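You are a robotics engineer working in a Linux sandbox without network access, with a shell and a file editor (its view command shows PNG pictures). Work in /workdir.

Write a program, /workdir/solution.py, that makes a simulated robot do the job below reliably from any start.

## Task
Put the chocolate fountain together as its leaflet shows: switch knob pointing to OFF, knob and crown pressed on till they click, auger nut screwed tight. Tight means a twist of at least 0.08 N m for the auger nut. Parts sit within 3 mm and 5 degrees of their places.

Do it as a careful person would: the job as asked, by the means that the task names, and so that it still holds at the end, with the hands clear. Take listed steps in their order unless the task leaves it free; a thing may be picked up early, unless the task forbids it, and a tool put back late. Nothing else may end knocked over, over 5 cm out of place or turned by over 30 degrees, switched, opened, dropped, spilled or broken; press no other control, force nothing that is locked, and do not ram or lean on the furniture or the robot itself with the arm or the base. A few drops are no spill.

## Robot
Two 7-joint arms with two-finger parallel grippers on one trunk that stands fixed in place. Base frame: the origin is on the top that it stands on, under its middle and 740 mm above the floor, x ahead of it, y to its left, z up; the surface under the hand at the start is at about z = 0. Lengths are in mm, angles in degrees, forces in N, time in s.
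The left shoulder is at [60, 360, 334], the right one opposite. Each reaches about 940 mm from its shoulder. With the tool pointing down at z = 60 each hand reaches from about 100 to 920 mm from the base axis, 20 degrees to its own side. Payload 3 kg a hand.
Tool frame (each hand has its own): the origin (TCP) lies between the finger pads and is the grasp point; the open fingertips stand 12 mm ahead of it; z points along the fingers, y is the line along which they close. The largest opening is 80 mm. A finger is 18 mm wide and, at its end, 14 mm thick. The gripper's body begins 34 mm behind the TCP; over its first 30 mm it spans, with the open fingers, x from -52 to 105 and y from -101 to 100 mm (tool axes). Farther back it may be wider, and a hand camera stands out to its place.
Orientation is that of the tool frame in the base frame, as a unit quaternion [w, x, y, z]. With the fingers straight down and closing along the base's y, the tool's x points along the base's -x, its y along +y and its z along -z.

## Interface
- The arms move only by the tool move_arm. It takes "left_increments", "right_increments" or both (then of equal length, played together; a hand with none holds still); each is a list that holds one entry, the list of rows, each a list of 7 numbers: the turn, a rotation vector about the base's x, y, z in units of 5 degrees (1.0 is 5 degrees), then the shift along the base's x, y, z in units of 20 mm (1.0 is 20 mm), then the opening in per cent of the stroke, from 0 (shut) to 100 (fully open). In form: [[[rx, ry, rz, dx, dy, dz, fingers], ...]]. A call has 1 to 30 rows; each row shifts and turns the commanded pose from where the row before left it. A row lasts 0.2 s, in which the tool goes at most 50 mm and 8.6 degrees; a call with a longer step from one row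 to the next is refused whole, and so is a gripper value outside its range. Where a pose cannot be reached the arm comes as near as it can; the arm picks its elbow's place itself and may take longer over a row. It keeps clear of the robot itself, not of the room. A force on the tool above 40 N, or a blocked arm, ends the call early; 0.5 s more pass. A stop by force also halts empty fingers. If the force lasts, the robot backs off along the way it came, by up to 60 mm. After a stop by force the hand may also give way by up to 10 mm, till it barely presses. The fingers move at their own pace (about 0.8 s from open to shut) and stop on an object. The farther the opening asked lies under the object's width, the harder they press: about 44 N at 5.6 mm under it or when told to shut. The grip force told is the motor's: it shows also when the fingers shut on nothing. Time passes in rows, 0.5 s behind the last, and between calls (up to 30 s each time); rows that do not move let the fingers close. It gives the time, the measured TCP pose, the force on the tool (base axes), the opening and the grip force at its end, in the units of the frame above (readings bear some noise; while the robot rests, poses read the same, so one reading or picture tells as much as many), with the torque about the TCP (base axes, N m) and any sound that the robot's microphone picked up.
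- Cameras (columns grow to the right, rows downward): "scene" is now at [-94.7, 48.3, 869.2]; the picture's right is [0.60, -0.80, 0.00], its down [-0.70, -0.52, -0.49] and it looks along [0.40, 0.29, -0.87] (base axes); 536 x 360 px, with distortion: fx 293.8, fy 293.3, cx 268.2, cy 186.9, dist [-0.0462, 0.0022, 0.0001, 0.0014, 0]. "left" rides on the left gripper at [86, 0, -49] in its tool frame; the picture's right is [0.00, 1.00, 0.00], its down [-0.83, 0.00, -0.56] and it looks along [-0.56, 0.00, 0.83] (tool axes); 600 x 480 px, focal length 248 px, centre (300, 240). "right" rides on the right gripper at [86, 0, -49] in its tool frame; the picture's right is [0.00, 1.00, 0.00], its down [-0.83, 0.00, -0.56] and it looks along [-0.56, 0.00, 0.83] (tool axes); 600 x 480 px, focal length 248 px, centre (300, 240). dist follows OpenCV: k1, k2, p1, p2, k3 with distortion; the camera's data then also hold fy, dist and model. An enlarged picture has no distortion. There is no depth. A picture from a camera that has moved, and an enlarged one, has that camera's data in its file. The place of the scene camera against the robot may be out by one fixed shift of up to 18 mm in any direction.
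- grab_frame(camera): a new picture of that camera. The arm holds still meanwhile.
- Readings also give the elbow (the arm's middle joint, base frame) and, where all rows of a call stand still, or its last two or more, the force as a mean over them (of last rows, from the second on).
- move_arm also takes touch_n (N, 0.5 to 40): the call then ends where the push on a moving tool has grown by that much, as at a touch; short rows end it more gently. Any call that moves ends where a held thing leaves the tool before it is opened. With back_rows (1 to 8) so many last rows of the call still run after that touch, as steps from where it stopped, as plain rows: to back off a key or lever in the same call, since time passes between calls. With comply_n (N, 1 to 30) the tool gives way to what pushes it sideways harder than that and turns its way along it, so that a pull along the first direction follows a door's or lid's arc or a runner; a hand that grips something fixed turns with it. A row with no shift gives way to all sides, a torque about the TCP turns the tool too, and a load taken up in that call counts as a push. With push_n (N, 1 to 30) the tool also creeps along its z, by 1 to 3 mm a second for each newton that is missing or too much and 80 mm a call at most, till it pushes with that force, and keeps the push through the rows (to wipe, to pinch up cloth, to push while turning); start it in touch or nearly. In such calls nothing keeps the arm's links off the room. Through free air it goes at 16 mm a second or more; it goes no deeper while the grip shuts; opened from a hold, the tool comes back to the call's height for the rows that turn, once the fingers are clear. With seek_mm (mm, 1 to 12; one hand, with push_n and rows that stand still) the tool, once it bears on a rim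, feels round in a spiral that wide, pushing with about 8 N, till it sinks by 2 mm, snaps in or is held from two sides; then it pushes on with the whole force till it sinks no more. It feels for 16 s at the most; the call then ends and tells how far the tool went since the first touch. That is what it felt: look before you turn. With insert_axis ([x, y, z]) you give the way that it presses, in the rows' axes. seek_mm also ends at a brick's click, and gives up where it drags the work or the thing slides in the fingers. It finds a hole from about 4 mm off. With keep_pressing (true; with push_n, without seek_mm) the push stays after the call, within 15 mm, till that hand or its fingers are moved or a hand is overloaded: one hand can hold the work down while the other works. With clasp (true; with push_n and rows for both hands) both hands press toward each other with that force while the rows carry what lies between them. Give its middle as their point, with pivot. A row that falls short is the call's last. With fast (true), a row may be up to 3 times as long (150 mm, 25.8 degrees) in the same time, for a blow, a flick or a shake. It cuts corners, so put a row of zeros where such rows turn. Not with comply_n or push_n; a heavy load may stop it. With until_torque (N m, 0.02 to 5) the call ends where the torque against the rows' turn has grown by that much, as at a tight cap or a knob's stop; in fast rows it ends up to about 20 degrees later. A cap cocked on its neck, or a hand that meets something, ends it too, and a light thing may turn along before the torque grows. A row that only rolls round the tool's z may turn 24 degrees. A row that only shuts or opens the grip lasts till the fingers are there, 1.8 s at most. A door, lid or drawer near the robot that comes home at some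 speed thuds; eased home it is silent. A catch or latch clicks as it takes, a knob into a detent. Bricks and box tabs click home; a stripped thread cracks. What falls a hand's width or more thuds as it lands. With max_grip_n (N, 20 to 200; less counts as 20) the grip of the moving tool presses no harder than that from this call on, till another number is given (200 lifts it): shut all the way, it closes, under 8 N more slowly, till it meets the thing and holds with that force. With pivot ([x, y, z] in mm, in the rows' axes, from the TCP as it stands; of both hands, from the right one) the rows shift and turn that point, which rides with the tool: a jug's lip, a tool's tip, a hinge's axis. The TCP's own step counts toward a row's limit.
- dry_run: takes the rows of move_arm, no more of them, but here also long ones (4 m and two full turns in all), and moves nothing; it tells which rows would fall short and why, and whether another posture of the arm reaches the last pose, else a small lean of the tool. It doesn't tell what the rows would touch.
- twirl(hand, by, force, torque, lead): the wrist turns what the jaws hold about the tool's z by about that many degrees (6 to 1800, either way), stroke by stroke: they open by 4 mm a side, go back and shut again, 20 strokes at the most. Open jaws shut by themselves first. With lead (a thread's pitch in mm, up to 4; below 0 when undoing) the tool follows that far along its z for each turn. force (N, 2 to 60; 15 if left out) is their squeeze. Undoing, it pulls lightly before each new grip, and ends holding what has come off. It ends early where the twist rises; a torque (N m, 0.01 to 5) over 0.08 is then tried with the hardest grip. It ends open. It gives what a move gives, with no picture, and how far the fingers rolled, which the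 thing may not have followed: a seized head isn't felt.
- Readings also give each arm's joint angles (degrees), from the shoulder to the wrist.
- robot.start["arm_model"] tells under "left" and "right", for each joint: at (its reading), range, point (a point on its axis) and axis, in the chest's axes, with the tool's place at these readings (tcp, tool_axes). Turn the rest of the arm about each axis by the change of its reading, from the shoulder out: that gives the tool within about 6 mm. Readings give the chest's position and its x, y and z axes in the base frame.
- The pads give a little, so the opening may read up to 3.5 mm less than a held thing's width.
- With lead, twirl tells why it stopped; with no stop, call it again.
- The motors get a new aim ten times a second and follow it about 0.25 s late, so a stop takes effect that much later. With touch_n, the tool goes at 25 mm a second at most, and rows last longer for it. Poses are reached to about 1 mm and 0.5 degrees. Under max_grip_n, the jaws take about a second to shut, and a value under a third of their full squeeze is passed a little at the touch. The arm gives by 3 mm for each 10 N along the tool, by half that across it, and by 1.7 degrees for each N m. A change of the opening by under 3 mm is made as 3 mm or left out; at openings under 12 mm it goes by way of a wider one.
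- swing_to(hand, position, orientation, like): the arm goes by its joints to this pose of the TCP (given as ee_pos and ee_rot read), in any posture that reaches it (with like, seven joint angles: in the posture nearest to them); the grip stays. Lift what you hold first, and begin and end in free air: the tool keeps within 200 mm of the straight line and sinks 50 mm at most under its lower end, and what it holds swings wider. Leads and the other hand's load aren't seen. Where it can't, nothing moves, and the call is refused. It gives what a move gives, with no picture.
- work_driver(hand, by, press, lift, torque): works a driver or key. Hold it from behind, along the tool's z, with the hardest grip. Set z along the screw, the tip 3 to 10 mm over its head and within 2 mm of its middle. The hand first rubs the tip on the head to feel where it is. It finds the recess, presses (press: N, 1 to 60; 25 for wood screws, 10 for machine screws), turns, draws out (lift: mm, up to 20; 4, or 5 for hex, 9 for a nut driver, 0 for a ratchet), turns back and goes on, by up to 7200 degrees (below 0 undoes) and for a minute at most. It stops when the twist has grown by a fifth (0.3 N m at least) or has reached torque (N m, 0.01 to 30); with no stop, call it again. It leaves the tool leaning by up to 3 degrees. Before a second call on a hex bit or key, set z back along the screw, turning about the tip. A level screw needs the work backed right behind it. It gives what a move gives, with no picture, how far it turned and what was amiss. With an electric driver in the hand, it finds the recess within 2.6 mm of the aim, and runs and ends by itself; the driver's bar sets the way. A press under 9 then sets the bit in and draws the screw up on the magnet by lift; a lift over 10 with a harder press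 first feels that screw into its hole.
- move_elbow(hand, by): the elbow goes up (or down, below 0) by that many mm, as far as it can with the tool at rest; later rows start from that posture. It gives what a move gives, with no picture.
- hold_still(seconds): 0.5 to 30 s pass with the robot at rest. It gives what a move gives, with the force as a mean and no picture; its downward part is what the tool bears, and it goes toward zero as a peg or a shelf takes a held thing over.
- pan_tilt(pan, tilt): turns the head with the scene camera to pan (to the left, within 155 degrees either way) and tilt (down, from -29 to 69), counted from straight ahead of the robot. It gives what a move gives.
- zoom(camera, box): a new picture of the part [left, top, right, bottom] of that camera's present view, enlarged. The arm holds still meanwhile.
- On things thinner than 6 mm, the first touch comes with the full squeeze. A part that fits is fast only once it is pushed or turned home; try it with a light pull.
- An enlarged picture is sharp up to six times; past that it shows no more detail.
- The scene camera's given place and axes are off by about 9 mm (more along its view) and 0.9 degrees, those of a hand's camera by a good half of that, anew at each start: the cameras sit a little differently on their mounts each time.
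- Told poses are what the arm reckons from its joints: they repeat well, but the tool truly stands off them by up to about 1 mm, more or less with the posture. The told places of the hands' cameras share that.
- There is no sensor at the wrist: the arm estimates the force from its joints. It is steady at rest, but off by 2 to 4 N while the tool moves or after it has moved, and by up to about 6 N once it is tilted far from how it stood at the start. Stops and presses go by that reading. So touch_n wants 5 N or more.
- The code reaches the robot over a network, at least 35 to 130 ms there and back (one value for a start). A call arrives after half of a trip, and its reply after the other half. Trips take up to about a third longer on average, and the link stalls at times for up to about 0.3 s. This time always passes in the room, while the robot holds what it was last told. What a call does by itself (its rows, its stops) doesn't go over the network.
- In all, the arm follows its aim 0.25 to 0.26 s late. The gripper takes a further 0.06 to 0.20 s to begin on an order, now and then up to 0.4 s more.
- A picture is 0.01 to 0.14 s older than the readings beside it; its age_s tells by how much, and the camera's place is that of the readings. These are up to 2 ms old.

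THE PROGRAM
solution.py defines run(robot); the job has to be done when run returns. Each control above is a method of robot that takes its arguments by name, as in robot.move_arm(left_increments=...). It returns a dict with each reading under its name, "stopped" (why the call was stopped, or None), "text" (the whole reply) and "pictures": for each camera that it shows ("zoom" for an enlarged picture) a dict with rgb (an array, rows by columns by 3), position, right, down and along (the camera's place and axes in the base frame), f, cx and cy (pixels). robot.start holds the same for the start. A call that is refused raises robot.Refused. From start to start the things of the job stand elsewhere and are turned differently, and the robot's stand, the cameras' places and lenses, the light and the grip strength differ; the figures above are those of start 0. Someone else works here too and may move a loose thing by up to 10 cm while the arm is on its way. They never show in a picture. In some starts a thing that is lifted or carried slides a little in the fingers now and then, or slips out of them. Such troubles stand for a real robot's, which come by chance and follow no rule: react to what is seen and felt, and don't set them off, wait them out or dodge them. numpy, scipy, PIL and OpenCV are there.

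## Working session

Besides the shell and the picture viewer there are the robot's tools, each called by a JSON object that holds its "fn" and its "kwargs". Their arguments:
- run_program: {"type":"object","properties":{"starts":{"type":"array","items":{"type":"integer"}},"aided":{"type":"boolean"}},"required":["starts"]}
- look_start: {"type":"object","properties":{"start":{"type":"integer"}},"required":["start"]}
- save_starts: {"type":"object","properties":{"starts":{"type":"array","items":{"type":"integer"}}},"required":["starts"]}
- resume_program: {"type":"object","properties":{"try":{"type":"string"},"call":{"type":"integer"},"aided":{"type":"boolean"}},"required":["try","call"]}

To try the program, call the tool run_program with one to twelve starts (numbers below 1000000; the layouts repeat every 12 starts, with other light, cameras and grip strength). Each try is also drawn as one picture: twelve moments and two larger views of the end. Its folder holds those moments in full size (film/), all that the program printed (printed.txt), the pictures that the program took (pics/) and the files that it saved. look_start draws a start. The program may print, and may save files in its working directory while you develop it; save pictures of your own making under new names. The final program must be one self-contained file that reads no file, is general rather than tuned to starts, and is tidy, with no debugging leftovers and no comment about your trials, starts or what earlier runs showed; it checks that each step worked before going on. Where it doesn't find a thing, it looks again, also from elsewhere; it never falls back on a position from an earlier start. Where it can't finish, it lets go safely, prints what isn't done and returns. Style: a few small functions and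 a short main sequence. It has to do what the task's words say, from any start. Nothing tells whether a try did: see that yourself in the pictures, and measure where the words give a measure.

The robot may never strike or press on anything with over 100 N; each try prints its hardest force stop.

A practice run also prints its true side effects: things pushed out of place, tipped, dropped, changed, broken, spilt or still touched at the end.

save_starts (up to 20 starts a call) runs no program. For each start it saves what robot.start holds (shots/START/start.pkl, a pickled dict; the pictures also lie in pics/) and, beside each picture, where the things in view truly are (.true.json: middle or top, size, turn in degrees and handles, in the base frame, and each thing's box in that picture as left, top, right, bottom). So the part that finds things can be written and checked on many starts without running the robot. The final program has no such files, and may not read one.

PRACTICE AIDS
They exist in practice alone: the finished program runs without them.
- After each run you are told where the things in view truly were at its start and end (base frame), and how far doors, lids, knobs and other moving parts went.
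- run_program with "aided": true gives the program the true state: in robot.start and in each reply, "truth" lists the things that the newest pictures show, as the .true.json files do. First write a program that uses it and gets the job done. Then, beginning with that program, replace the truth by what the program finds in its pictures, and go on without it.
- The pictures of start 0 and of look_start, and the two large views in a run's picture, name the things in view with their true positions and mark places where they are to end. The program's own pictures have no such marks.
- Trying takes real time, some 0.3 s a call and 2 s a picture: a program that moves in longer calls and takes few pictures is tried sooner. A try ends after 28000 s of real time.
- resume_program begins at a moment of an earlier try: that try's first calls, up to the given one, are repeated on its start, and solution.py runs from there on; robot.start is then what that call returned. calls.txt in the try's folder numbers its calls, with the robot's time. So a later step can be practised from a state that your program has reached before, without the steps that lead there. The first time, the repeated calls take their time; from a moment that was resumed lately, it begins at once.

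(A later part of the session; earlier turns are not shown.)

```bash
cd /workdir; sed -n 346,700p src/5_job.py
```

```text
    """Measure how the part sits in the fingers."""
    def measured(held, ranges):
        return fit([view], part, view.tool @ held, ranges, [2, 1, 2, 1, 3], {}, inv(held))

    part = arm.part
    view = look(arm, part, arm.pose @ arm.held, 8)
    near, far = (measured(arm.held, ranges) for ranges in SLIDES)
    pose, share = far if far[1] > near[1] + 0.04 else near
    if share < 0.66:
        view = look(arm)
        pose, share = max((measured(held, [8, 5, 10, 18, 14, 10]) for held in swings(arm)),
                          key=lambda found: found[1] * min(40, len(view.outline(part, found[0], part.edges, {})[0])))
    if share < 0.66:
        raise Stuck(f'the {part.name} is not to be seen in the fingers')
    arm.held = inv(view.tool) @ pose


def release(cell, arm):
    """Open the fingers and draw them up."""
    part, arm.part = arm.part, None
    cell.where[part] = arm.pose @ arm.held
    arm.fingers(min(80, arm.gap + 13))
    arm.move(approach(part, arm.aim @ arm.held, inv(arm.held))[0], speed=50)


def free_spots(cell, arm, part):
    """Some bare places on the table with room for the part and the hand, the handiest first."""
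    bare = np.min([view.off_tint(SPOTS, part.radius + 8, 0, 0, 0, 0).max(1) for view in cell.views], 0) < 0.3
    room = np.minimum(cell.room(), SPOTS[:, 1] - NEIGHBOUR[0] - 100) - part.radius
    own, builder = (norm(SPOTS[:, :2] - each.points[0, :2], axis=1) for each in (arm, cell.left))
    merit = np.minimum(room, 50) - 0.1 * np.abs(builder - 420) - 0.3 * np.maximum(0, 320 - builder)
    merit -= 0.5 * np.maximum(0, SPOTS[:, 0] - BRINK)
    spots, open_ = [], bare & (room > 10) & (builder > 150 + part.radius) & (own < 820)
    while open_.any() and len(spots) < 12:
        spots.append(SPOTS[open_][merit[open_].argmax()])
        open_ &= norm(SPOTS - spots[-1], axis=1) > 45
    return spots


def set_down(cell, arm, tilts):
    """Put the held part on a free spot where it can be gripped well, at the first of these tilts that will do."""
    part, grip, lying = arm.part, inv(arm.held), tilts[0] > 45
    places = [shift(*spot) @ turn(z=angle) for spot in free_spots(cell, arm, part) for angle in range(0, 360, 30)]
    axis = np.cross(grip[:3, 2], [0, 0, -1])
    tipped = [resting(part, turn(*tilt * axis / (norm(axis) + 1e-9))) for tilt in tilts]
    rest = tipped[0] if lying else np.eye(4)
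    later = rescuing_grips(part, rest, part.handles[0]) if lying else mounting_grips(cell, cell.left, part)
    some = np.argsort(later.costs)[::len(later.costs) // 25 + 1]
    groups = [[[tool] for tool in place @ rest @ later.holds[some]] for place in places]
    costs = least_costs(cell, cell.left, groups, [part], np.tile(later.costs[some], len(places))).clip(0, 800)
    costs = np.repeat(costs.reshape(-1, 12).min(1), 12) if part.period < 360 and not lying else costs
    poses = [shift(z=3) @ place @ pose for pose in tipped for place in places]
    chains = [[shift(z=40) @ pose @ grip, *approach(part, pose, grip)[::-1]] for pose in poses]
    index = reach(cell, arm, chains, bias=np.add.outer(20 * np.array(tilts), costs + np.arange(len(places)) / 2).ravel())
    if not arm.move(shift(z=9) @ chains[index][1], speed=25, touch_n=8)['stopped']:
        arm.move(shift(z=-6) @ chains[index][1], speed=8, touch_n=6)
    release(cell, arm)
    cell.where[part] = shift(z=-3) @ poses[index]


def hand_over(cell, giver, taker):
    """Turn the held part's top toward the other hand and let that take it."""
    part, grips = giver.part, moving_grips(giver.part)
    stages = [shift(x, y, 350) @ turn(z=heading) @ turn(y=tilt)
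              for x, y, heading, tilt in product((320, 420), (0, 100), (-120, -90, -60), (60, 75, 90, 105))]
    costs = least_costs(cell, taker, [[[tool] for tool in stage @ ring(part, 8)[::2]] for stage in stages])
    tools = np.array([stage @ turn(z=angle) @ inv(giver.held) for stage in stages for angle in range(0, 360, 20)])
    reach(cell, giver, [[tool, tool @ shift(z=-60)] for tool in tools], bias=np.repeat(2 * costs, 18) + 80 * tools[:, 2, 2])
    check_hold(giver)
    cell.where[part] = giver.pose @ giver.held
    try:
        grasp(cell, taker, part, grips)
    finally:
        del cell.where[part]
    giver.part = None
    giver.fingers(giver.gap + 10)
    giver.move(giver.aim @ shift(z=-60), speed=40)
    park(cell, giver)
    check_hold(taker)


def stand(cell, arm):
    """Stand the held part on the table, as upright as the hand can get it, so that it rights itself."""
    tilts = tilt_of(turn(x=180) @ arm.held) - np.array([90, 75, 63, 58, 54, 48, 40, 25, 20])
    set_down(cell, arm, [0, *tilts[(tilts > 0) & (tilts < arm.part.steady)]])


def lay_down(cell, arm):
    """Lower the held part onto a free spot till it touches, however it hangs in the fingers."""
    tools = [shift(*spot[:2], 14) @ pointing_down(heading)
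             for spot in free_spots(cell, arm, arm.part) for heading in range(0, 360, 30)]
    index = reach(cell, arm, [[shift(z=2 * arm.part.size + 20) @ tool] for tool in tools], bias=np.arange(len(tools)) / 2)
    arm.move(tools[index], speed=25, touch_n=6)
    release(cell, arm)


def empty_hands(cell):
    """Put down what is held: standing if that can be done, else on its side, by way of the other hand, or anyhow."""
    left, right = cell.left, cell.right
    if left.part:
        with suppress(OutOfReach):
            stand(cell, left)
    if left.part and left.part.lying:
        with suppress(OutOfReach):
            set_down(cell, left, [left.part.lying, left.part.lying + 10])
    if left.part:
        with suppress(Stuck):
            hand_over(cell, left, right)
    if right.part:
        with suppress(OutOfReach):
            stand(cell, right)
    if right.part:
        lay_down(cell, right)
    park(cell, right)
    if left.part:
        lay_down(cell, left)


def fetch(cell, arm, part):
    """Get a part into the hand; one that cannot be gripped fit for mounting is first put down in a better way."""
    grips = mounting_grips(cell, arm, part)
    for _ in range(5):
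        with suppress(OutOfReach):
            return pick(cell, arm, part, grips)
        if not pick_anyhow(cell, arm, part):
            park(cell, arm)
            if not pick_anyhow(cell, cell.right, part):
                break
        empty_hands(cell)
        if part not in cell.where or tilt_of(cell.where[part]) > 1:
            find(cell, arm, part)
    raise OutOfReach(f'the hand cannot get a good grip on the {part.name}')


def make_room(cell, arm):
    """Slide the base outward if it stands too near the arm for an upright hand."""
    start = cell.where[BASE][:3, 3]
    reach_out = norm(SPOTS[:, :2] - arm.points[0, :2], axis=1)
    if norm(start[:2] - arm.points[0, :2]) > 315:
        return
    crowding = 5 * np.maximum(0, 335 - reach_out) + 3 * np.maximum(0, 95 - cell.room(FIXED))
    slide = shift(*SPOTS[np.argmin(norm(SPOTS - start, axis=1) + crowding)] - start)
    grips = moving_grips(BASE)
    grips.costs += least_costs(cell, arm, [[[slide @ tool]] for tool in cell.where[BASE] @ grips.holds], FIXED)
    grasp(cell, arm, BASE, grips)
    arm.move(slide @ arm.aim, speed=25)
    release(cell, arm)
    calibrate(cell, arm)


# ---------------------------------------------------------------- mounting

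def align(arm, pose):
    """Go to a pose, and correct it till the readings put the held part's foot where it should be."""
    for _ in range(4):
        arm.move(pose, pose, speed=30)
        if norm(((arm.pose - pose) @ arm.held)[:2, 3]) < 0.45:
            break


def lower(arm, goal):
    """Go gently down to this pose, feeling for the way in if something is met; tells whether it got there."""
    arm.move(shift(z=-2) @ goal, speed=14, touch_n=12)
    if arm.pose[2, 3] > goal[2, 3]:
        arm.move(arm.aim, arm.aim, push_n=9, seek_mm=2, insert_axis=[0, 0, -1])
        arm.aim = arm.pose
        arm.move(shift(*(arm.pose - goal)[:2, 3], -2) @ goal, speed=14, touch_n=12)
    return arm.pose[2, 3] < goal[2, 3]


def feed(cell, arm):
    """Line the held part up with its seat and lower it till it is free no more; tells whether it went on."""
    part = arm.part
    check_hold(arm)
    index = reach(cell, arm, feeds(cell, part, arm.held), beneath(cell, part))
    if part is not BASIN:       # which hides its seat
        examine(cell, arm, part.onto, [6, 6, 0, 0, 0, 15 * (part is TOWER)], (2, 2, part.onto.radius > 20, 0, 0))
    arm.move(*[feeds(cell, part, arm.held)[index][1]] * 2, speed=60)
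    check_hold(arm)
    if part is NUT and (tilt_of(turn(x=180) @ arm.held) > 3 or norm(arm.held[:2, 3]) > 2.5):
        raise Stuck('the auger nut is askew in the fingers')
    _, above, goal = feeds(cell, part, arm.held)[index]
    align(arm, shift(z=-9) @ above)
    if not (went_on := lower(arm, shift(z=part.snug) @ goal)):
        arm.move(above, speed=30)
    return went_on


def press(arm):
    """Push the held part down till it clicks; tells whether it did."""
    start, rest = arm.aim, arm.force[2]
    while not arm.clicked and arm.force[2] - rest < 33 and arm.aim[2, 3] > start[2, 3] - 20:
        arm.move(shift(z=-1.2) @ arm.aim, speed=6)
    arm.move(shift(z=max(0, arm.force[2] - rest) / 3.3) @ arm.aim, speed=10)
    return arm.clicked


def screw(arm):
    """Turn the held nut down; tells whether it became tight."""
    arm.move(shift(z=-5) @ arm.aim, speed=4, touch_n=5)
    for _ in range(6):
        reply = arm.read(arm.robot.twirl(hand=arm.side, by=1800, force=20, torque=0.13, lead=1))
        arm.aim = arm.pose
        if 'twist' in (reply['stopped'] or ''):
            return True
    return False


def point(cell, arm):
    """Turn the held knob on its shaft till it points to OFF, which is away from the basin."""
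    knob = arm.aim @ arm.held
    arm.move(knob @ turn(z=-yaw_of(inv(cell.seat(KNOB)) @ knob)) @ inv(arm.held), speed=15)


def fasten(cell, arm):
    """Press or screw the held part home if it needs that, and let go of it."""
    part = arm.part
    if part.snug and part not in cell.fastened and (screw if part is NUT else press)(arm):
        cell.fastened.add(part)
    if part is KNOB:
        point(cell, arm)
    release(cell, arm)
    if part.snug and part not in cell.fastened:
        raise Stuck(f'the {part.name} is not fast')


def tap(cell, arm, part):
    """Free a tier that has jammed on the tower by a touch on the high side of its skirt."""
    high = np.degrees(np.arctan2(*-cell.where[part][1::-1, 2]))
    rise = cell.where[part][2, 3] - part.seat[2] + 0.8 * part.radius * np.sin(np.radians(tilt_of(cell.where[part])))
    ways = list(product(range(-60, 61, 20), (15, 30, 45), (0, 90, 180, 270)))
    ends = [shift(*cell.seat(part)[:3, 3]) @ turn(z=high + angle) @ shift(0.8 * part.radius, 0, 10) @ turn(y=lean)
            @ pointing_down(heading) @ shift(z=-15) for angle, lean, heading in ways]
    arm.fingers(0)
    index = reach(cell, arm, [[shift(z=rise + 20) @ end, end] for end in ends], [part], np.abs(ways) @ [2, 0, 0])
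    start = arm.aim
    arm.move(ends[index], speed=15, touch_n=7)
    arm.move(start, speed=40)


def seated(cell, arm, part):
    """See whether the part sits on its seat."""
    seat = cell.seat(part)
    cell.where[part] = seat @ turn(z=yaw_of(cell.where[part]) - yaw_of(seat))
    ranges = [4, 4, 25, 12, 12, 0] if part in TIERS else [3, 3, 6, 0, 0, 10]
    examine(cell, arm, part, ranges, (2, 2, 3, 0, 0) if part in cell.fastened else (2, 2, 3, 1, 1))
    offset, spin = difference(seat, cell.where[part])
    return norm(offset) < 2.7 and tilt_of(cell.where[part]) < 3 and (part is not KNOB or abs(spin[2]) < 4)


def verify(cell, arm, part):
    """Note the part as mounted once it is seen on its seat, if need be from other sides."""
    for heading in (None, 90, -90, 60, -60):
        if heading:
            arm.fingers(80)
            overlook(cell, arm, cell.seat(part)[:3, 3] + [0, 0, part.height + part.travel], heading)
        with suppress(Stuck):
            if seated(cell, arm, part):
                cell.where[part] = upright(cell.where[part], part.seat[2])
                return cell.mounted.append(part)
            if part in TIERS and heading:
                tap(cell, arm, part)
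    raise Stuck(f'the {part.name} does not sit right')


def install(cell, arm, part):
    """Mount a part, going on from wherever it is; what is on its seat already is never pulled off."""
    empty_hands(cell)
    if part in cell.fastened:
        cell.where[part] = cell.seat(part)
    else:
        find(cell, arm, part)
    if not cell.lowered(part):
        if part is BASIN:
            hover(cell, arm, BASE, moving_grips(BASE))
            cell.place_base(cell.where[BASE])
        fetch(cell, arm, part)
        if not any(feed(cell, arm) for _ in range(3)):
            raise Stuck(f'the {part.name} does not go on')
    elif part.snug:
        grasp(cell, arm, part, mounting_grips(cell, arm, part))
    if arm.part:
        fasten(cell, arm)
    verify(cell, arm, part)


def prepare(cell, arm, part):
    find(cell, arm, part)
    calibrate(cell, arm)
    make_room(cell, arm)


def persist(cell, step, part):
    """Do a step; after a mishap, get the hand clear and try again."""
    arm, cell.before = cell.left, []
    for tries_left in reversed(range(6)):
        try:
            return step(cell, arm, part)
        except (Stuck, cell.robot.Refused) as trouble:
            print(f'Trouble: {trouble}.')
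            if not tries_left:
                raise
        if not arm.part:
            arm.fingers(max(arm.opening, min(80, arm.gap + 13)))
        arm.move(shift(z=30) @ arm.aim, speed=50)


def withdraw(cell):
    """Put down whatever is still held and get the hands clear."""
    for arm in cell.right, cell.left:
        with suppress(Stuck, cell.robot.Refused):
            if arm.part:
                lay_down(cell, arm)
            park(cell, arm)


def run(robot):
    cell = Cell(robot)
    try:
        park(cell, cell.right)
        persist(cell, prepare, BASE)
        for part in STEPS:
            persist(cell, install, part)
    except (Stuck, robot.Refused):
        print('Not done:', ', '.join(part.name for part in STEPS if part not in cell.mounted))
    withdraw(cell)
```

```bash
cd /workdir; cat dev/x15.py; cat dev/trial.py; python3 dev/trial.py 058_start129 058_start130 058_start131 058_start132 058_start133 | cut -c1-200 | head -150
```

```text
# practice only: turns parts over, then lets the program recover them
import sys
LOG = []


def print(*a):
    LOG.append(' '.join(map(str, a)) + '\n')


def turn_over(cell, arm, part, tilts):
    g, home = moving_grips(part), cell.where[part][:3, 3] * [1, 1, 0]
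    keep = g.costs > 1.5 * 40
    pick(cell, arm, part, Grips(g.holds[keep], -3 * g.costs[keep], g.width))
    grip = inv(arm.held)
    axis = np.cross(grip[:3, 2], [0, 0, -1])
    spots = [home, *free_spots(cell, arm, part)[:8]]
    ways = list(product(range(len(spots)), range(0, 360, 30), (4, 20, 40), tilts))
    poses = [shift(*spots[k]) @ shift(z=z) @ turn(z=a) @ resting(part, turn(*t * axis / norm(axis))) for k, a, z, t in ways]
    chains = [[shift(z=40) @ pose @ grip, *approach(part, pose, grip)[::-1]] for pose in poses]
    i = reach(cell, arm, chains, bias=np.array(ways) @ [1, 0, 5, -2] + cell.rng.uniform(0, 60, len(ways)))
    arm.move(chains[i][1], speed=25, touch_n=8)
    release(cell, arm)


def trial(cell, arm, part):
    empty_hands(cell)
    find(cell, arm, part)
    if part not in TURNED:
        turn_over(cell, arm, part, (80, 85) if part is NUT else (105, 118))
        TURNED.add(part)
        raise Stuck(f'INJECTED flip of {part.name} at row 0: part near {cell.where[part][:3, 3].round()}')
    fetch(cell, arm, part)
    check_hold(arm)
    tell(part)
    print('t RECOVERED', part.name, round(tilt_of(arm.pose @ arm.held)), REC.T[part.name]['tilt'])
    stand(cell, arm)


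TURNED = set()
_rescuing, _level = rescuing_grips, level_grips


def run(robot):
    global rescuing_grips
    cell = begin(robot)
    arm = cell.left
    seed = int(REC.start['pictures']['left']['rgb'].sum())
    cell.rng = np.random.default_rng(seed)
    try:
        park(cell, cell.right)
        persist(cell, prepare, BASE)
        for part in TRIALS[seed % 3]:
            try:
                rescuing_grips = (lambda *a: Grips(np.zeros((0, 4, 4)), np.zeros(0), 24)) if part is NUT else _rescuing
                persist(cell, trial, part)
            except Stuck:
                print('t FAILED', part.name)
    except Exception:
        LOG.append(traceback.format_exc())
    withdraw(cell)
    finish(cell)
    open('log.txt', 'w').write(''.join(LOG))
    sys.stdout.write(''.join(l[:100].rstrip() + '\n' for l in LOG if l.startswith(('Trouble', 't ', 'Traceback')) and 'INJ' not in l)[-900:])


_pick_anyhow, _hand_over, _set_down, _lay_down, _check_hold = pick_anyhow, hand_over, set_down, lay_down, check_hold


def pick_anyhow(cell, arm, part):
    global rescuing_grips
    ok = _pick_anyhow(cell, arm, part)
    print('   PICK', arm.side, part.name, ok, 'gap', arm.gap, 'lean', round(180 - tilt_of(arm.pose)))
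    if part is NUT: rescuing_grips = _rescuing
    return ok


def check_hold(arm):
    try:
        _check_hold(arm)
        print('   HOLD', arm.side, 'gap', arm.gap, 'rel', round(tilt_of(turn(x=180) @ arm.held)), 'tilt', round(tilt_of(arm.pose @ arm.held)), 'true', REC.T[arm.part.name]['tilt'])
    except Stuck:
        print('   HOLD unseen, gap', arm.gap)
        raise


def hand_over(*a):
    print('   HANDOVER')
    _hand_over(*a)


def set_down(cell, arm, tilts):
    part = arm.part
    _set_down(cell, arm, tilts)
    print('   SETDOWN', arm.side, 'tilt', round(tilt_of(cell.where[part])), 'lean', round(180 - tilt_of(arm.pose)), cell.where[part][:3, 3].round())


def lay_down(*a):
    print('   LAYDOWN')
    _lay_down(*a)


TRIALS = [[LARGE, NUT, KNOB], [MEDIUM, NUT, CROWN], [LARGE, SMALL, NUT]]
import sys,re
for r in sys.argv[1:]:
    print('==',r); out=''
    for l in open(f'/workdir/runs/{r}/log.txt'):
        l=l.strip()
        if 'INJECTED' in l: out+='\nFLIP '+l.split('flip of ')[1].split(' at')[0]+' '
        elif l.startswith('PICK'): w=l.split(); out+=f'P{w[1][0]}({"g"+w[-3]+" l"+w[-1] if "True" in l else "no"}) '
        elif l.startswith('HOLD unseen'): out+='H? '
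        elif l.startswith('HOLD'): w=l.split(); out+=f'H{w[1][0]}(g{w[3]} r{w[5]} {w[7]}/{w[9]}) '
        elif l.startswith('SETDOWN'): w=l.split(); out+=f'SET{w[1][0]}(t{w[3]} l{w[5]}) '
        elif l.startswith(('HANDOVER','LAYDOWN')): out+=l+' '
        elif 'any_way_up' in l: out+='awu(t%s %s) '%re.search(r'tilt (\d+) share (\S+)',l).groups()
        elif l.startswith('Trouble'): out+='T:'+l[9:40]+' '
        elif l.startswith('t '): out+=l+' '
    print(out)
== 058_start129

FLIP large tier awu(t179 0.91) Hl(g11.0 r117 124/124) Pl(g11.0 l44) HANDOVER H? LAYDOWN awu(t180 0.92) Hl(g11.5 r119 126/126) Pl(g11.5 l45) HANDOVER Hl(g11.5 r118 60/59) Hr(g52.2 r0 60/59) SETr(t0 l0)
FLIP auger nut awu(t69 0.90) Hl(g28.3 r71 71/71) Pl(g28.3 l0) SETl(t62 l9) T:the left arm was stopped on its awu(t98 0.73) Hl(g22.6 r54 99/98) Pl(g22.6 l45) SETl(t62 l8) awu(t97 0.83) Hl(g22.6 r54 98/
== 058_start130

FLIP large tier awu(t180 0.92) T:the large tier slipped out of t awu(t180 0.91) Hl(g4.5 r117 127/127) Pl(g4.5 l45) HANDOVER Hl(g4.5 r117 75/75) Hr(g52.0 r8 76/75) SETr(t0 l8) Hl(g52.5 r8 0/0) t RECOVE
FLIP small tier awu(t156 0.47) awu(t179 0.91) Hl(g8.2 r120 135/135) Pl(g8.2 l45) HANDOVER Hl(g8.2 r119 59/59) Hr(g38.8 r1 60/59) SETr(t0 l1) Hl(g38.8 r9 1/0) t RECOVERED small tier 1 0 SETl(t0 l8) 
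FLIP auger nut awu(t69 0.86) Hl(g27.8 r70 70/70) Pl(g27.8 l0) SETl(t62 l8) awu(t69 0.82) Hl(g22.5 r39 71/70) Pl(g22.5 l32) SETl(t14 l25) awu(t0 0.91) Pl(g22.2 l0) SETl(t0 l0) Pl(g22.2 l0) SETl(t0 l0) 
== 058_start131

FLIP medium tier awu(t180 0.90) Hl(g4.8 r105 113/113) Pl(g4.8 l45) HANDOVER Hl(g4.9 r106 60/60) Hr(g45.4 r1 60/60) SETr(t0 l1) Pl(g45.2 l41) SETl(t0 l41) Hl(g45.6 r0 0/0) t RECOVERED medium tier 0 0 S
FLIP auger nut awu(t70 0.87) Hl(g22.6 r71 71/70) Pl(g22.6 l0) SETl(t62 l9) awu(t95 0.87) Hl(g22.4 r69 96/98) Pl(g22.4 l27) SETl(t11 l58) awu(t0 0.96) Pl(g22.2 l0) SETl(t0 l0) Pl(g22.2 l0) SETl(t0 l0) 
== 058_start132

FLIP large tier awu(t176 0.85) Hl(g36.0 r134 178/178) Pl(g36.0 l46) HANDOVER awu(t166 0.89) Hl(g9.6 r116 110/106) Pl(g9.6 l35) HANDOVER Hl(g9.3 r115 74/71) Hr(g52.5 r5 71/71) SETr(t0 l5) Hl(g52.5 r8 0
FLIP small tier awu(t168 0.62) awu(t180 0.93) Hl(g3.0 r117 132/132) Pl(g3.0 l45) HANDOVER Hl(g3.0 r116 60/60) Hr(g38.4 r1 60/60) SETr(t0 l1) Hl(g38.7 r0 0/0) t RECOVERED small tier 0 0 SETl(t0 l0) 
FLIP auger nut awu(t70 0.85) Hl(g22.5 r72 72/71) Pl(g22.5 l0) SETl(t62 l10) awu(t96 0.85) Hl(g22.5 r62 98/97) Pl(g22.5 l36) SETl(t62 l1) awu(t98 0.81) Hl(g22.5 r53 99/97) Pl(g22.5 l45) SETl(t62 l9) aw
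== 058_start133

FLIP medium tier awu(t180 0.90) Hl(g11.7 r118 134/133) Pl(g11.7 l45) HANDOVER Hl(g11.7 r118 60/60) Hr(g45.5 r1 59/59) SETr(t0 l1) Pl(g45.5 l41) SETl(t0 l41) Hl(g45.8 r20 1/0) t RECOVERED medium tier 1
FLIP auger nut awu(t67 0.84) Hl(g23.1 r59 69/70) Pl(g23.1 l10) SETl(t62 l3) awu(t91 0.80) Hl(g22.6 r44 98/97) Pl(g22.6 l54) SETl(t62 l18) awu(t96 0.76) Hl(g22.6 r55 99/97) Pl(g22.6 l43) SETl(t62 l7) a
```

```bash
cd /workdir; python3 dev/trial.py 058_start129 058_start130 058_start131 058_start132 058_start133 | grep -v "^FLIP .* tier" | fold -w 220
```

```text
== 058_start129

FLIP auger nut awu(t69 0.90) Hl(g28.3 r71 71/71) Pl(g28.3 l0) SETl(t62 l9) T:the left arm was stopped on its awu(t98 0.73) Hl(g22.6 r54 99/98) Pl(g22.6 l45) SETl(t62 l8) awu(t97 0.83) Hl(g22.6 r54 98/97) Pl(g22.6 l44) SE
Tl(t62 l8) awu(t96 0.82) Hl(g22.6 r55 99/97) Pl(g22.6 l44) SETl(t62 l7) awu(t96 0.82) Hl(g22.6 r54 98/97) Pl(g22.6 l44) SETl(t62 l8) awu(t97 0.81) Hl(g22.4 r55 100/98) Pl(g22.4 l45) SETl(t62 l7) awu(t97 0.79) T:the hand 
cannot get a good grip awu(t97 0.76) Hl(g22.6 r53 98/97) Pl(g22.6 l45) SETl(t62 l9) awu(t96 0.85) Hl(g22.6 r55 99/97) Pl(g22.6 l44) SETl(t62 l7) awu(t97 0.86) Hl(g22.6 r54 98/97) Pl(g22.6 l44) SETl(t62 l8) awu(t96 0.84) 
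Hl(g22.4 r55 98/97) Pl(g22.4 l43) SETl(t62 l7) awu(t97 0.84) Hl(g22.4 r54 98/97) Pl(g22.4 l44) SETl(t62 l8) awu(t96 0.87) T:the hand cannot get a good grip awu(t97 0.86) Hl(g22.6 r54 98/97) Pl(g22.6 l44) SETl(t62 l8) awu
(t97 0.84) Hl(g22.6 r54 98/97) Pl(g22.6 l44) SETl(t62 l8) awu(t96 0.85) Hl(g22.7 r54 98/97) Pl(g22.7 l44) SETl(t62 l8) awu(t96 0.82) Hl(g22.6 r55 98/97) Pl(g22.6 l44) SETl(t62 l7) awu(t96 0.85) Hl(g22.6 r56 99/98) Pl(g22
.6 l44) SETl(t62 l6) awu(t97 0.82) T:the hand cannot get a good grip awu(t97 0.84) Hl(g22.7 r53 98/97) Pl(g22.7 l45) SETl(t62 l9) awu(t97 0.87) Hl(g22.6 r54 98/97) Pl(g22.6 l44) SETl(t62 l8) awu(t70 0.85) Hl(g22.4 r19 67
/70) Pl(g22.4 l48) SETl(t0 l19) Hl(g22.2 r0 0/0) t RECOVERED auger nut 0 0 SETl(t0 l0) T:the left arm cannot reach the p SETl(t0 l48) awu(t0 0.95) T:the left arm cannot reach the p SETl(t0 l48) awu(t0 0.95) T:the left ar
m cannot reach the p SETl(t0 l48) awu(t0 0.95) T:the left arm cannot reach the p SETl(t0 l48) awu(t0 0.94) T:the left arm cannot reach the p SETl(t0 l48) awu(t0 0.95) T:the left arm cannot reach the p t FAILED switch kno
b LAYDOWN t 2216.0 calls 1084 
== 058_start130

FLIP auger nut awu(t69 0.86) Hl(g27.8 r70 70/70) Pl(g27.8 l0) SETl(t62 l8) awu(t69 0.82) Hl(g22.5 r39 71/70) Pl(g22.5 l32) SETl(t14 l25) awu(t0 0.91) Pl(g22.2 l0) SETl(t0 l0) Pl(g22.2 l0) SETl(t0 l0) Pl(g22.2 l0) SETl(t0
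 l0) T:the hand cannot get a good grip awu(t0 0.93) Pl(g22.5 l0) SETl(t0 l0) Pl(g22.5 l0) SETl(t0 l0) Pl(g22.5 l0) SETl(t0 l0) Pl(g22.5 l0) SETl(t0 l0) Pl(g22.5 l1) SETl(t0 l0) T:the hand cannot get a good grip awu(t0 0.
93) Pl(g22.2 l0) SETl(t0 l0) Pl(g22.2 l0) SETl(t0 l0) Pl(g22.2 l0) SETl(t0 l0) Pl(g22.5 l0) SETl(t0 l0) Pl(g22.2 l0) SETl(t0 l0) T:the hand cannot get a good grip awu(t0 0.93) Pl(g22.5 l0) SETl(t0 l0) Pl(g22.5 l0) SETl(t
0 l0) Pl(g22.2 l0) SETl(t0 l0) Pl(g22.2 l0) SETl(t0 l0) Pl(g22.2 l0) SETl(t0 l0) T:the hand cannot get a good grip awu(t0 0.92) Pl(g22.5 l0) SETl(t0 l0) Pl(g22.2 l0) SETl(t0 l0) Pl(g22.2 l0) SETl(t0 l0) Pl(g22.2 l0) SETl
(t0 l0) Pl(g22.2 l0) SETl(t0 l0) T:the hand cannot get a good grip t FAILED auger nut t 1424.5 calls 782 
== 058_start131

FLIP auger nut awu(t70 0.87) Hl(g22.6 r71 71/70) Pl(g22.6 l0) SETl(t62 l9) awu(t95 0.87) Hl(g22.4 r69 96/98) Pl(g22.4 l27) SETl(t11 l58) awu(t0 0.96) Pl(g22.2 l0) SETl(t0 l0) Pl(g22.2 l0) SETl(t0 l0) Pl(g22.2 l0) SETl(t0
 l0) T:the hand cannot get a good grip awu(t0 0.93) Pl(g22.2 l0) SETl(t0 l0) Pl(g22.2 l0) SETl(t0 l0) Pl(g22.2 l0) SETl(t0 l0) Pl(g22.2 l0) SETl(t0 l0) Pl(g22.2 l0) SETl(t0 l0) T:the hand cannot get a good grip awu(t0 0.
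94) Pl(g22.0 l0) SETl(t0 l0) Pl(g22.0 l0) SETl(t0 l0) Pl(g22.2 l0) SETl(t0 l0) Pl(g22.2 l0) SETl(t0 l0) Pl(g22.2 l0) SETl(t0 l0) T:the hand cannot get a good grip awu(t0 0.94) Pl(g22.2 l0) SETl(t0 l0) Pl(g22.2 l0) SETl(t
0 l0) Pl(g22.2 l0) SETl(t0 l0) Pl(g22.2 l0) SETl(t0 l0) Pl(g22.2 l0) SETl(t0 l0) T:the hand cannot get a good grip awu(t0 0.95) Pl(g22.2 l0) SETl(t0 l0) Pl(g22.2 l0) SETl(t0 l0) Pl(g22.2 l0) SETl(t0 l0) Pl(g22.2 l0) SETl
(t0 l0) Pl(g22.2 l0) SETl(t0 l0) T:the hand cannot get a good grip t FAILED auger nut T:the left arm cannot reach the p SETl(t0 l41) awu(t1 0.98) T:the left arm cannot reach the p SETl(t0 l48) awu(t1 0.98) T:the left arm
 cannot reach the p SETl(t0 l48) awu(t1 0.98) T:the left arm cannot reach the p SETl(t0 l48) awu(t0 0.97) T:the left arm cannot reach the p SETl(t0 l48) awu(t0 0.99) T:the left arm cannot reach the p t FAILED crown LAYDO
WN t 1515.4 calls 852 
== 058_start132

FLIP auger nut awu(t70 0.85) Hl(g22.5 r72 72/71) Pl(g22.5 l0) SETl(t62 l10) awu(t96 0.85) Hl(g22.5 r62 98/97) Pl(g22.5 l36) SETl(t62 l1) awu(t98 0.81) Hl(g22.5 r53 99/97) Pl(g22.5 l45) SETl(t62 l9) awu(t96 0.82) Hl(g22.5
 r55 98/97) Pl(g22.5 l43) SETl(t62 l7) awu(t97 0.80) Hl(g22.5 r54 98/97) Pl(g22.5 l45) SETl(t62 l8) awu(t98 0.82) T:the hand cannot get a good grip awu(t97 0.81) Hl(g22.8 r54 99/97) Pl(g22.8 l45) SETl(t62 l8) awu(t97 0.8
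1) Hl(g22.5 r54 98/97) Pl(g22.5 l45) SETl(t62 l9) awu(t97 0.82) Hl(g22.8 r54 99/98) Pl(g22.8 l45) SETl(t62 l8) awu(t97 0.82) Hl(g22.5 r53 98/97) Pl(g22.5 l45) SETl(t62 l9) awu(t97 0.82) Hl(g22.5 r53 98/97) Pl(g22.5 l45) 
SETl(t62 l8) awu(t99 0.80) T:the hand cannot get a good grip awu(t97 0.76) Hl(g22.8 r54 98/97) Pl(g22.8 l44) SETl(t62 l8) awu(t98 0.84) Hl(g22.5 r53 99/97) Pl(g22.5 l46) SETl(t62 l9) awu(t97 0.73) Hl(g22.8 r75 98/97) Pl(
g22.8 l22) SETl(t62 l13) awu(t97 0.83) Hl(g22.5 r61 98/96) Pl(g22.5 l37) SETl(t62 l1) awu(t98 0.77) Hl(g22.5 r52 98/97) Pl(g22.5 l46) SETl(t62 l10) awu(t98 0.83) T:the hand cannot get a good grip awu(t97 0.82) Hl(g22.5 r
54 99/97) Pl(g22.5 l44) SETl(t62 l8) awu(t98 0.81) Hl(g22.8 r53 99/97) Pl(g22.8 l46) SETl(t62 l9) awu(t98 0.82) Hl(g22.5 r53 99/97) Pl(g22.5 l46) SETl(t62 l9) awu(t97 0.85) Hl(g22.5 r54 99/97) Pl(g22.5 l45) SETl(t62 l8) 
awu(t98 0.81) Hl(g22.8 r53 98/96) Pl(g22.8 l45) SETl(t62 l9) awu(t97 0.84) T:the hand cannot get a good grip awu(t96 0.81) Hl(g22.5 r55 98/97) Pl(g22.5 l43) SETl(t62 l7) awu(t97 0.85) Hl(g22.5 r53 98/97) Pl(g22.5 l45) SE
Tl(t62 l9) awu(t98 0.83) Hl(g22.5 r53 99/97) Pl(g22.5 l45) SETl(t62 l9) awu(t98 0.82) Hl(g22.5 r53 98/97) Pl(g22.5 l45) SETl(t62 l9) awu(t97 0.82) Hl(g22.5 r53 98/97) Pl(g22.5 l45) SETl(t62 l8) awu(t97 0.78) T:the hand c
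annot get a good grip t FAILED auger nut t 2480.8 calls 1169 
== 058_start133

FLIP auger nut awu(t67 0.84) Hl(g23.1 r59 69/70) Pl(g23.1 l10) SETl(t62 l3) awu(t91 0.80) Hl(g22.6 r44 98/97) Pl(g22.6 l54) SETl(t62 l18) awu(t96 0.76) Hl(g22.6 r55 99/97) Pl(g22.6 l43) SETl(t62 l7) awu(t97 0.70) awu(t97
 0.75) Hl(g22.6 r55 99/97) Pl(g22.6 l44) SETl(t62 l7) awu(t98 0.73) Hl(g22.6 r53 99/97) Pl(g22.6 l45) SETl(t62 l9) awu(t98 0.74) T:the hand cannot get a good grip awu(t98 0.64) awu(t98 0.70) awu(t97 0.78) Hl(g22.6 r54 99
/97) Pl(g22.6 l45) SETl(t62 l8) awu(t97 0.73) Hl(g22.6 r54 99/97) Pl(g22.6 l45) SETl(t62 l8) awu(t97 0.72) Hl(g22.6 r54 99/97) Pl(g22.6 l44) SETl(t62 l8) awu(t97 0.76) Hl(g22.6 r54 99/97) Pl(g22.6 l45) SETl(t62 l8) awu(t
91 0.80) Hl(g22.6 r44 97/97) Pl(g22.6 l54) SETl(t62 l18) awu(t97 0.77) T:the hand cannot get a good grip awu(t97 0.76) Hl(g22.6 r54 99/97) Pl(g22.6 l45) SETl(t62 l8) awu(t96 0.74) Hl(g22.6 r55 99/97) Pl(g22.6 l44) SETl(t
62 l7) awu(t97 0.75) Hl(g22.6 r54 99/97) Pl(g22.6 l45) SETl(t62 l8) awu(t98 0.74) Hl(g22.6 r54 99/97) Pl(g22.6 l45) SETl(t62 l8) awu(t96 0.68) awu(t97 0.75) Hl(g22.6 r54 99/97) Pl(g22.6 l44) SETl(t62 l7) awu(t95 0.72) T:
the hand cannot get a good grip awu(t96 0.72) awu(t97 0.73) Hl(g22.6 r54 99/97) Pl(g22.6 l44) SETl(t62 l7) awu(t97 0.71) awu(t98 0.71) awu(t97 0.68) awu(t111 0.32) awu(t25 0.29) awu(t134 0.29) awu(t28 0.45) Hl(g22.6 r54 
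99/97) Pl(g22.6 l45) SETl(t62 l7) awu(t97 0.77) Hl(g22.6 r54 99/97) Pl(g22.6 l44) SETl(t62 l8) awu(t95 0.70) awu(t96 0.70) awu(t96 0.73) Hl(g22.6 r55 99/97) Pl(g22.6 l44) SETl(t62 l7) awu(t96 0.70) awu(t97 0.74) Hl(g22.6
 r54 99/97) Pl(g22.6 l44) SETl(t62 l8) awu(t97 0.74) T:the hand cannot get a good grip awu(t97 0.75) Hl(g22.6 r55 99/97) Pl(g22.6 l44) SETl(t62 l7) awu(t97 0.71) awu(t98 0.70) awu(t97 0.65) awu(t11 0.29) awu(t8 0.46) awu
(t106 -0.09) awu(t135 0.12) Hl(g22.6 r54 99/97) Pl(g22.6 l45) SETl(t62 l8) awu(t97 0.74) Hl(g22.6 r54 99/97) Pl(g22.6 l44) SETl(t62 l8) awu(t97 0.74) Hl(g22.6 r54 99/97) Pl(g22.6 l44) SETl(t62 l8) awu(t96 0.75) Hl(g22.6 
r55 99/97) Pl(g22.6 l44) SETl(t62 l7) awu(t98 0.74) T:the hand cannot get a good grip t FAILED auger nut T:the fingers did not get hold of awu(t0 0.80) T:the left arm cannot reach the p SETl(t0 l41) awu(t0 0.98) T:the le
ft arm cannot reach the p SETl(t0 l48) awu(t1 0.97) T:the left arm cannot reach the p SETl(t0 l48) awu(t0 0.94) T:the left arm cannot reach the p SETl(t0 l48) awu(t0 0.93) T:the left arm cannot reach the p t FAILED crown
 LAYDOWN t 3195.5 calls 1398 
```

```bash
cd /workdir; grep -l "nut" runs/*/log.txt | wc -l; for f in runs/04[3-9]*/log.txt runs/05[0-7]*/log.txt; do if grep -q "INJECTED.*nut\|nut slipped" $f; then echo $f; fi; done; cat dev/dbg.py | head -150
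```

```text
104
runs/049_start81/log.txt
runs/049_start84/log.txt
runs/049_start85/log.txt
runs/052_start116/log.txt
runs/052_start117/log.txt
runs/052_start119/log.txt
runs/052_start121/log.txt
runs/052_start123/log.txt
runs/057_start126/log.txt
runs/057_start127/log.txt
runs/057_start128/log.txt


# ================================================================ development hooks
import pickle, time, traceback, os
np.set_printoptions(precision=2, suppress=True, linewidth=190)


class Rec:
    """Counts calls, remembers truth and picture metadata."""

    quiet = False

    def __init__(s, robot, n=0):
        s.real, s.n, s.start, s.Refused, s.T, s.meta, s.last, s.t = robot, n, robot.start, robot.Refused, {}, [], robot.start, 0
        s.note(robot.start)

    def note(s, rep):
        t = rep.get('truth') or []
        for thing in (t['things'] if isinstance(t, dict) else t):
            s.T[thing['name']] = thing
        s.t = rep.get('t', s.t)

    def __getattr__(s, name):
        def call(**kw):
            try:
                rep = getattr(s.real, name)(**kw)
            except s.Refused as e:
                if not s.quiet: print(f'[{s.n}] {name} REFUSED {e}', np.round(kw.get('position', [])), np.round(kw.get('like', [])))
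                raise
            s.n += 1
            s.note(rep)
            if name == 'dry_run' and 'short' in rep['text']:
                print(rep['text'][:400])
            if 'left_ee_pos' in rep:
                s.last = rep
            if rep.get('pictures'):
                s.meta.append(dict(n=s.n, side=kw.get('camera'), key=list(rep['pictures'])[0], truth=rep.get('truth'),
                                   gap={k: s.last[k + '_finger_gap'] for k in ('left', 'right')}))
            extra = {k: v for k, v in rep.items() if k not in s.start and k not in ('truth', 'pictures', 'taken')
                     and not any(w in k for w in ('mean force', 'joints allow', 'of its own', 'times', 'stops so far'))}
            if name != 'dry_run' and (rep.get('stopped') or extra or name == 'twirl'):
                extra = {k: v for k, v in extra.items() if not k.startswith('stopped')}
                print(f'[{s.n}] t={s.t} {name} stopped={str(rep.get("stopped")).replace("the force on the tool changed by as much as was asked", "TOUCH").split("; the commanded")[0]} z={rep.get("left_ee_pos")} F={rep.get("left_wrist_force")} gap={rep.get("left_finger_gap")} {extra}')
            return rep
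        return call


def true_pose(rec, part):
    t = rec.T[{'base': 'fountain base', 'basin': 'steel basin'}.get(part.name, part.name)]
    x, y, z = t['centre']
    if part is BASE:
        return shift(x, y) @ turn(z=t['yaw'] - 90) @ shift(-27.5)
    return shift(x, y, t['foot_top_z'][0]) @ turn(z=t['yaw'] - 90) @ shift(9. * (part is TOWER))


REC = None
_fit = fit
FITS = []


def fit(views, part, pose, ranges, leeway, scene, pivot=np.eye(4)):
    t0, view = time.time(), views[0]
    out, share = _fit(views, part, pose, ranges, leeway, scene, pivot)
    if QUIET: return out, share
    d, r = difference(pose, out)
    FITS.append(dict(k=len(REC.meta) - 1, part=part.name, pose=pose, out=out, ranges=ranges, leeway=leeway, pivot=pivot,
                     scene={p.name: v for p, v in scene.items()}, camera=view.camera, tool=view.tool, share=share))
    if view.focal > 249 or pivot[2, 2] < 0:
        inhand = pivot[2, 2] < 0
        h = inv(view.tool) @ out
        print(f'[{REC.n}] t={REC.t} fit#{len(FITS) - 1} {part.name}{" HELD" if inhand else ""} at {out[:3, 3]} yaw {yaw_of(out):.1f} tilt {tilt_of(out):.1f} '
              f'moved {d} {r} share {share:.2f} ({time.time() - t0:.1f}s)')
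    return out, share


_reach = reach


_route = route
GOAL = [None]
ALL_REACH = False


def route(cell, arm, goal):
    GOAL[0] = goal
    way = _route(cell, arm, goal)
    if way is None:
        print('   no route to', goal.round())
    return way


def reach(cell, arm, options, ignore=(), bias=0.):
    t0 = time.time()
    i = _reach(cell, arm, options, ignore, bias)
    d, r = difference(arm.aim, arm.pose)
    if len(options[0]) > 1 or ALL_REACH:
        print(f'[{REC.n}] t={REC.t} reach {arm.pose[:3, 3].round()} lean {180 - tilt_of(arm.pose):.0f} q {arm.joints.round()} plan-q {(GOAL[0] - arm.joints).round()} err {norm(d):.1f}/{norm(r):.1f} ({time.time() - t0:.1f}s)')
    return i


BY_NAME = {p.name: p for p in list(globals().values()) if isinstance(p, Part)}


def checkpoint(cell, tag):
    arms = {a.side: {k: (v.name if isinstance(v, Part) else v) for k, v in vars(a).items() if k != 'robot'} for a in (cell.left, cell.right)}
    start = {k: v for k, v in REC.start.items() if k != 'truth'}
    state = dict(arms=arms, where={p.name: v for p, v in cell.where.items()}, mounted=[p.name for p in cell.mounted],
                 views=[{k: (x.astype(np.float16) if getattr(x, 'ndim', 0) == 3 else x) for k, x in vars(v).items() if k not in ('distances', 'image')} | dict(image=np.zeros((480, 600), bool)) for v in cell.views], start=start, T=REC.T, n=REC.n)
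    pickle.dump(state, open(f'ck_{tag}.pkl', 'wb'))
    print(f'=== checkpoint {tag} after call {REC.n} t={REC.t}')


def begin(robot, path=None):
    global REC
    REC = Rec(robot)
    if path is None:
        return Cell(REC)
    state = pickle.load(open(path, 'rb'))
    REC.start, REC.T, REC.n = state['start'], state['T'], state['n']
    cell = Cell(REC)
    for a in (cell.left, cell.right):
        vars(a).update(state['arms'][a.side])
        a.part = BY_NAME.get(a.part)
    cell.where = {BY_NAME[k]: v for k, v in state['where'].items()}
    cell.mounted = [BY_NAME[k] for k in state['mounted']]
    for v in state['views']:
        view = View.__new__(View)
        vars(view).update({k: (x.astype(np.float32) if getattr(x, 'ndim', 0) == 3 else x) for k, x in v.items()})
        cell.views.append(view)
    return cell


def finish(cell):
    print('t', REC.t, 'calls', REC.n)
    pickle.dump(dict(meta=REC.meta, fits=FITS, searches=SEARCHES, mount={a.side: a.mount for a in (cell.left, cell.right)},
                     cal={a.side: a.correction for a in (cell.left, cell.right)}), open('meta.pkl', 'wb'))


def tell(part):
    t = REC.T.get({'base': 'fountain base', 'basin': 'steel basin'}.get(part.name, part.name))
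    if t: print('TRUE', part.name, t['centre'], t['foot_top_z'], 'yaw', t['yaw'], 'tilt', t['tilt'])


_feed = feed
CKS = True


def feed(cell, arm):
    if CKS: checkpoint(cell, arm.part.name.replace(' ', '_') + '_held')
    ok = _feed(cell, arm)
```

```bash
cd /workdir; sed -n 150,260p dev/dbg.py; cat dev/x7.py dev/x10.py; python3 dev/rec.py 049_start81 049_start84 049_start85 052_start116 052_start117 052_start119 052_start121 052_start123 2>&1 | grep -i -A6 "INJ.*nut\|nut slipped" | cut -c1-200 | head -80
```

```text
    ok = _feed(cell, arm)
    print('   fed' if ok else 'Trouble: BLOCKED', arm.part.name, (arm.pose @ arm.held - cell.seat(arm.part))[:3, 3], arm.force)
    if CKS and arm.part in (CROWN, NUT): checkpoint(cell, arm.part.name.replace(' ', '_') + '_fed')
    return ok


_verify = verify


def verify(cell, arm, part):
    try:
        _verify(cell, arm, part)
    finally:
        tell(part)
    checkpoint(cell, part.name.replace(' ', '_') + '_done')


_find = find


def find(cell, arm, wanted):
    try:
        _find(cell, arm, wanted)
    finally:
        tell(wanted)
        print('   survey:', {p.name: cell.where[p][:2, 3].round().astype(int).tolist() for p in (BASE, wanted) if p in cell.where}, 'missing', [p.name for p in STEPS if p not in cell.where])


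QUIET = False
_any, _new = any_way_up, newcomers
SEARCHES = []


def any_way_up(views, part, point, scene):
    global QUIET
    t0, QUIET = time.time(), True
    pose, share = _any(views, part, point, scene)
    QUIET = False
    SEARCHES.append(dict(kind='close', k=len(REC.meta) - len(views), n=len(views), part=part.name, point=point, scene={p.name: v for p, v in scene.items()}, out=pose, share=share))
    print(f'[{REC.n}] t={REC.t} any_way_up {part.name} from {point} middle {(pose @ shift(z=part.height / 2))[:3, 3]} axis {pose[:3, 2]} tilt {tilt_of(pose):.0f} share {share:.2f} ({time.time() - t0:.0f}s)')
    tell(part)
    return pose, share


def newcomers(cell, part):
    SEARCHES.append(dict(kind='wide', k=len(REC.meta) - 3, before=[v.k for v in cell.before], now=[v.k for v in cell.views], part=part.name, scene={p.name: v for p, v in cell.where.items()}))
    tell(part)
    return _new(cell, part)


_look = look


def look(*a):
    view = _look(*a)
    view.k = len(REC.meta) - 1
    return view


def align(arm, pose):
    errors = []
    for _ in range(4):
        arm.move(pose, pose, speed=30)
        errors.append(round(float(norm(((arm.pose - pose) @ arm.held)[:2, 3])), 2))
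        if errors[-1] < 0.45:
            break
    print('   align', arm.part.name, errors)


_run, _Cell = run, Cell


def run(robot):
    global Cell
    cell = begin(robot)
    Cell = lambda robot: cell
    try:
        _run(robot)
    except Exception:
        traceback.print_exc()
    finish(cell)
    open('log.txt', 'w').write(''.join(LOG))
    sys.stdout.write(''.join(l for l in LOG if l.startswith(('Trouble', 'Not done', 't ')))[-600:])


import sys
LOG = []


def print(*a):
    LOG.append(' '.join(map(str, a)) + '\n')


# practice only: lets go of the load at a random point of a carry, to exercise the recovery
_move, DROPPED = Arm.move, set()


def move(self, *path, speed=120., **options):
    if not hasattr(self, 'dice'):
        self.dice = np.random.default_rng(int(REC.start['pictures']['left']['rgb'].sum()))
        self.first = FIRST[self.dice.integers(len(FIRST))]
    part = self.part
    if part in STEPS[self.first:] and part.name in WHICH and np.ndim(speed) == 1 and part not in DROPPED:
        relay = abs(180 - tilt_of(self.pose)) > part.lean + 3
        if not relay or self.dice.uniform() < 0.5:
            DROPPED.add(part)
            rows = self.rows(path, speed)
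            k = int(self.dice.integers(1, min(11, len(rows) - 1)))
            rows = rows[:k] + [r[:6] + [(part.width + 10) / 0.8] for r in rows[k:k + 3]]
            reply = self.read(self.robot.move_arm(left_increments=[rows]))
            print(f'INJECTED drop of {part.name} at row {k}: part near {(self.pose @ self.held)[:3, 3].round()} heard {reply.get("heard")}')
            self.aim, self.part, self.opening = self.pose, None, part.width + 10
            raise Stuck(f'the {part.name} slipped out of the fingers')
    return _move(self, *path, speed=speed, **options)


Arm.move = move
FIRST = [0, 1, 2, 3, 3, 4]
WHICH = [p.name for p in STEPS]
```

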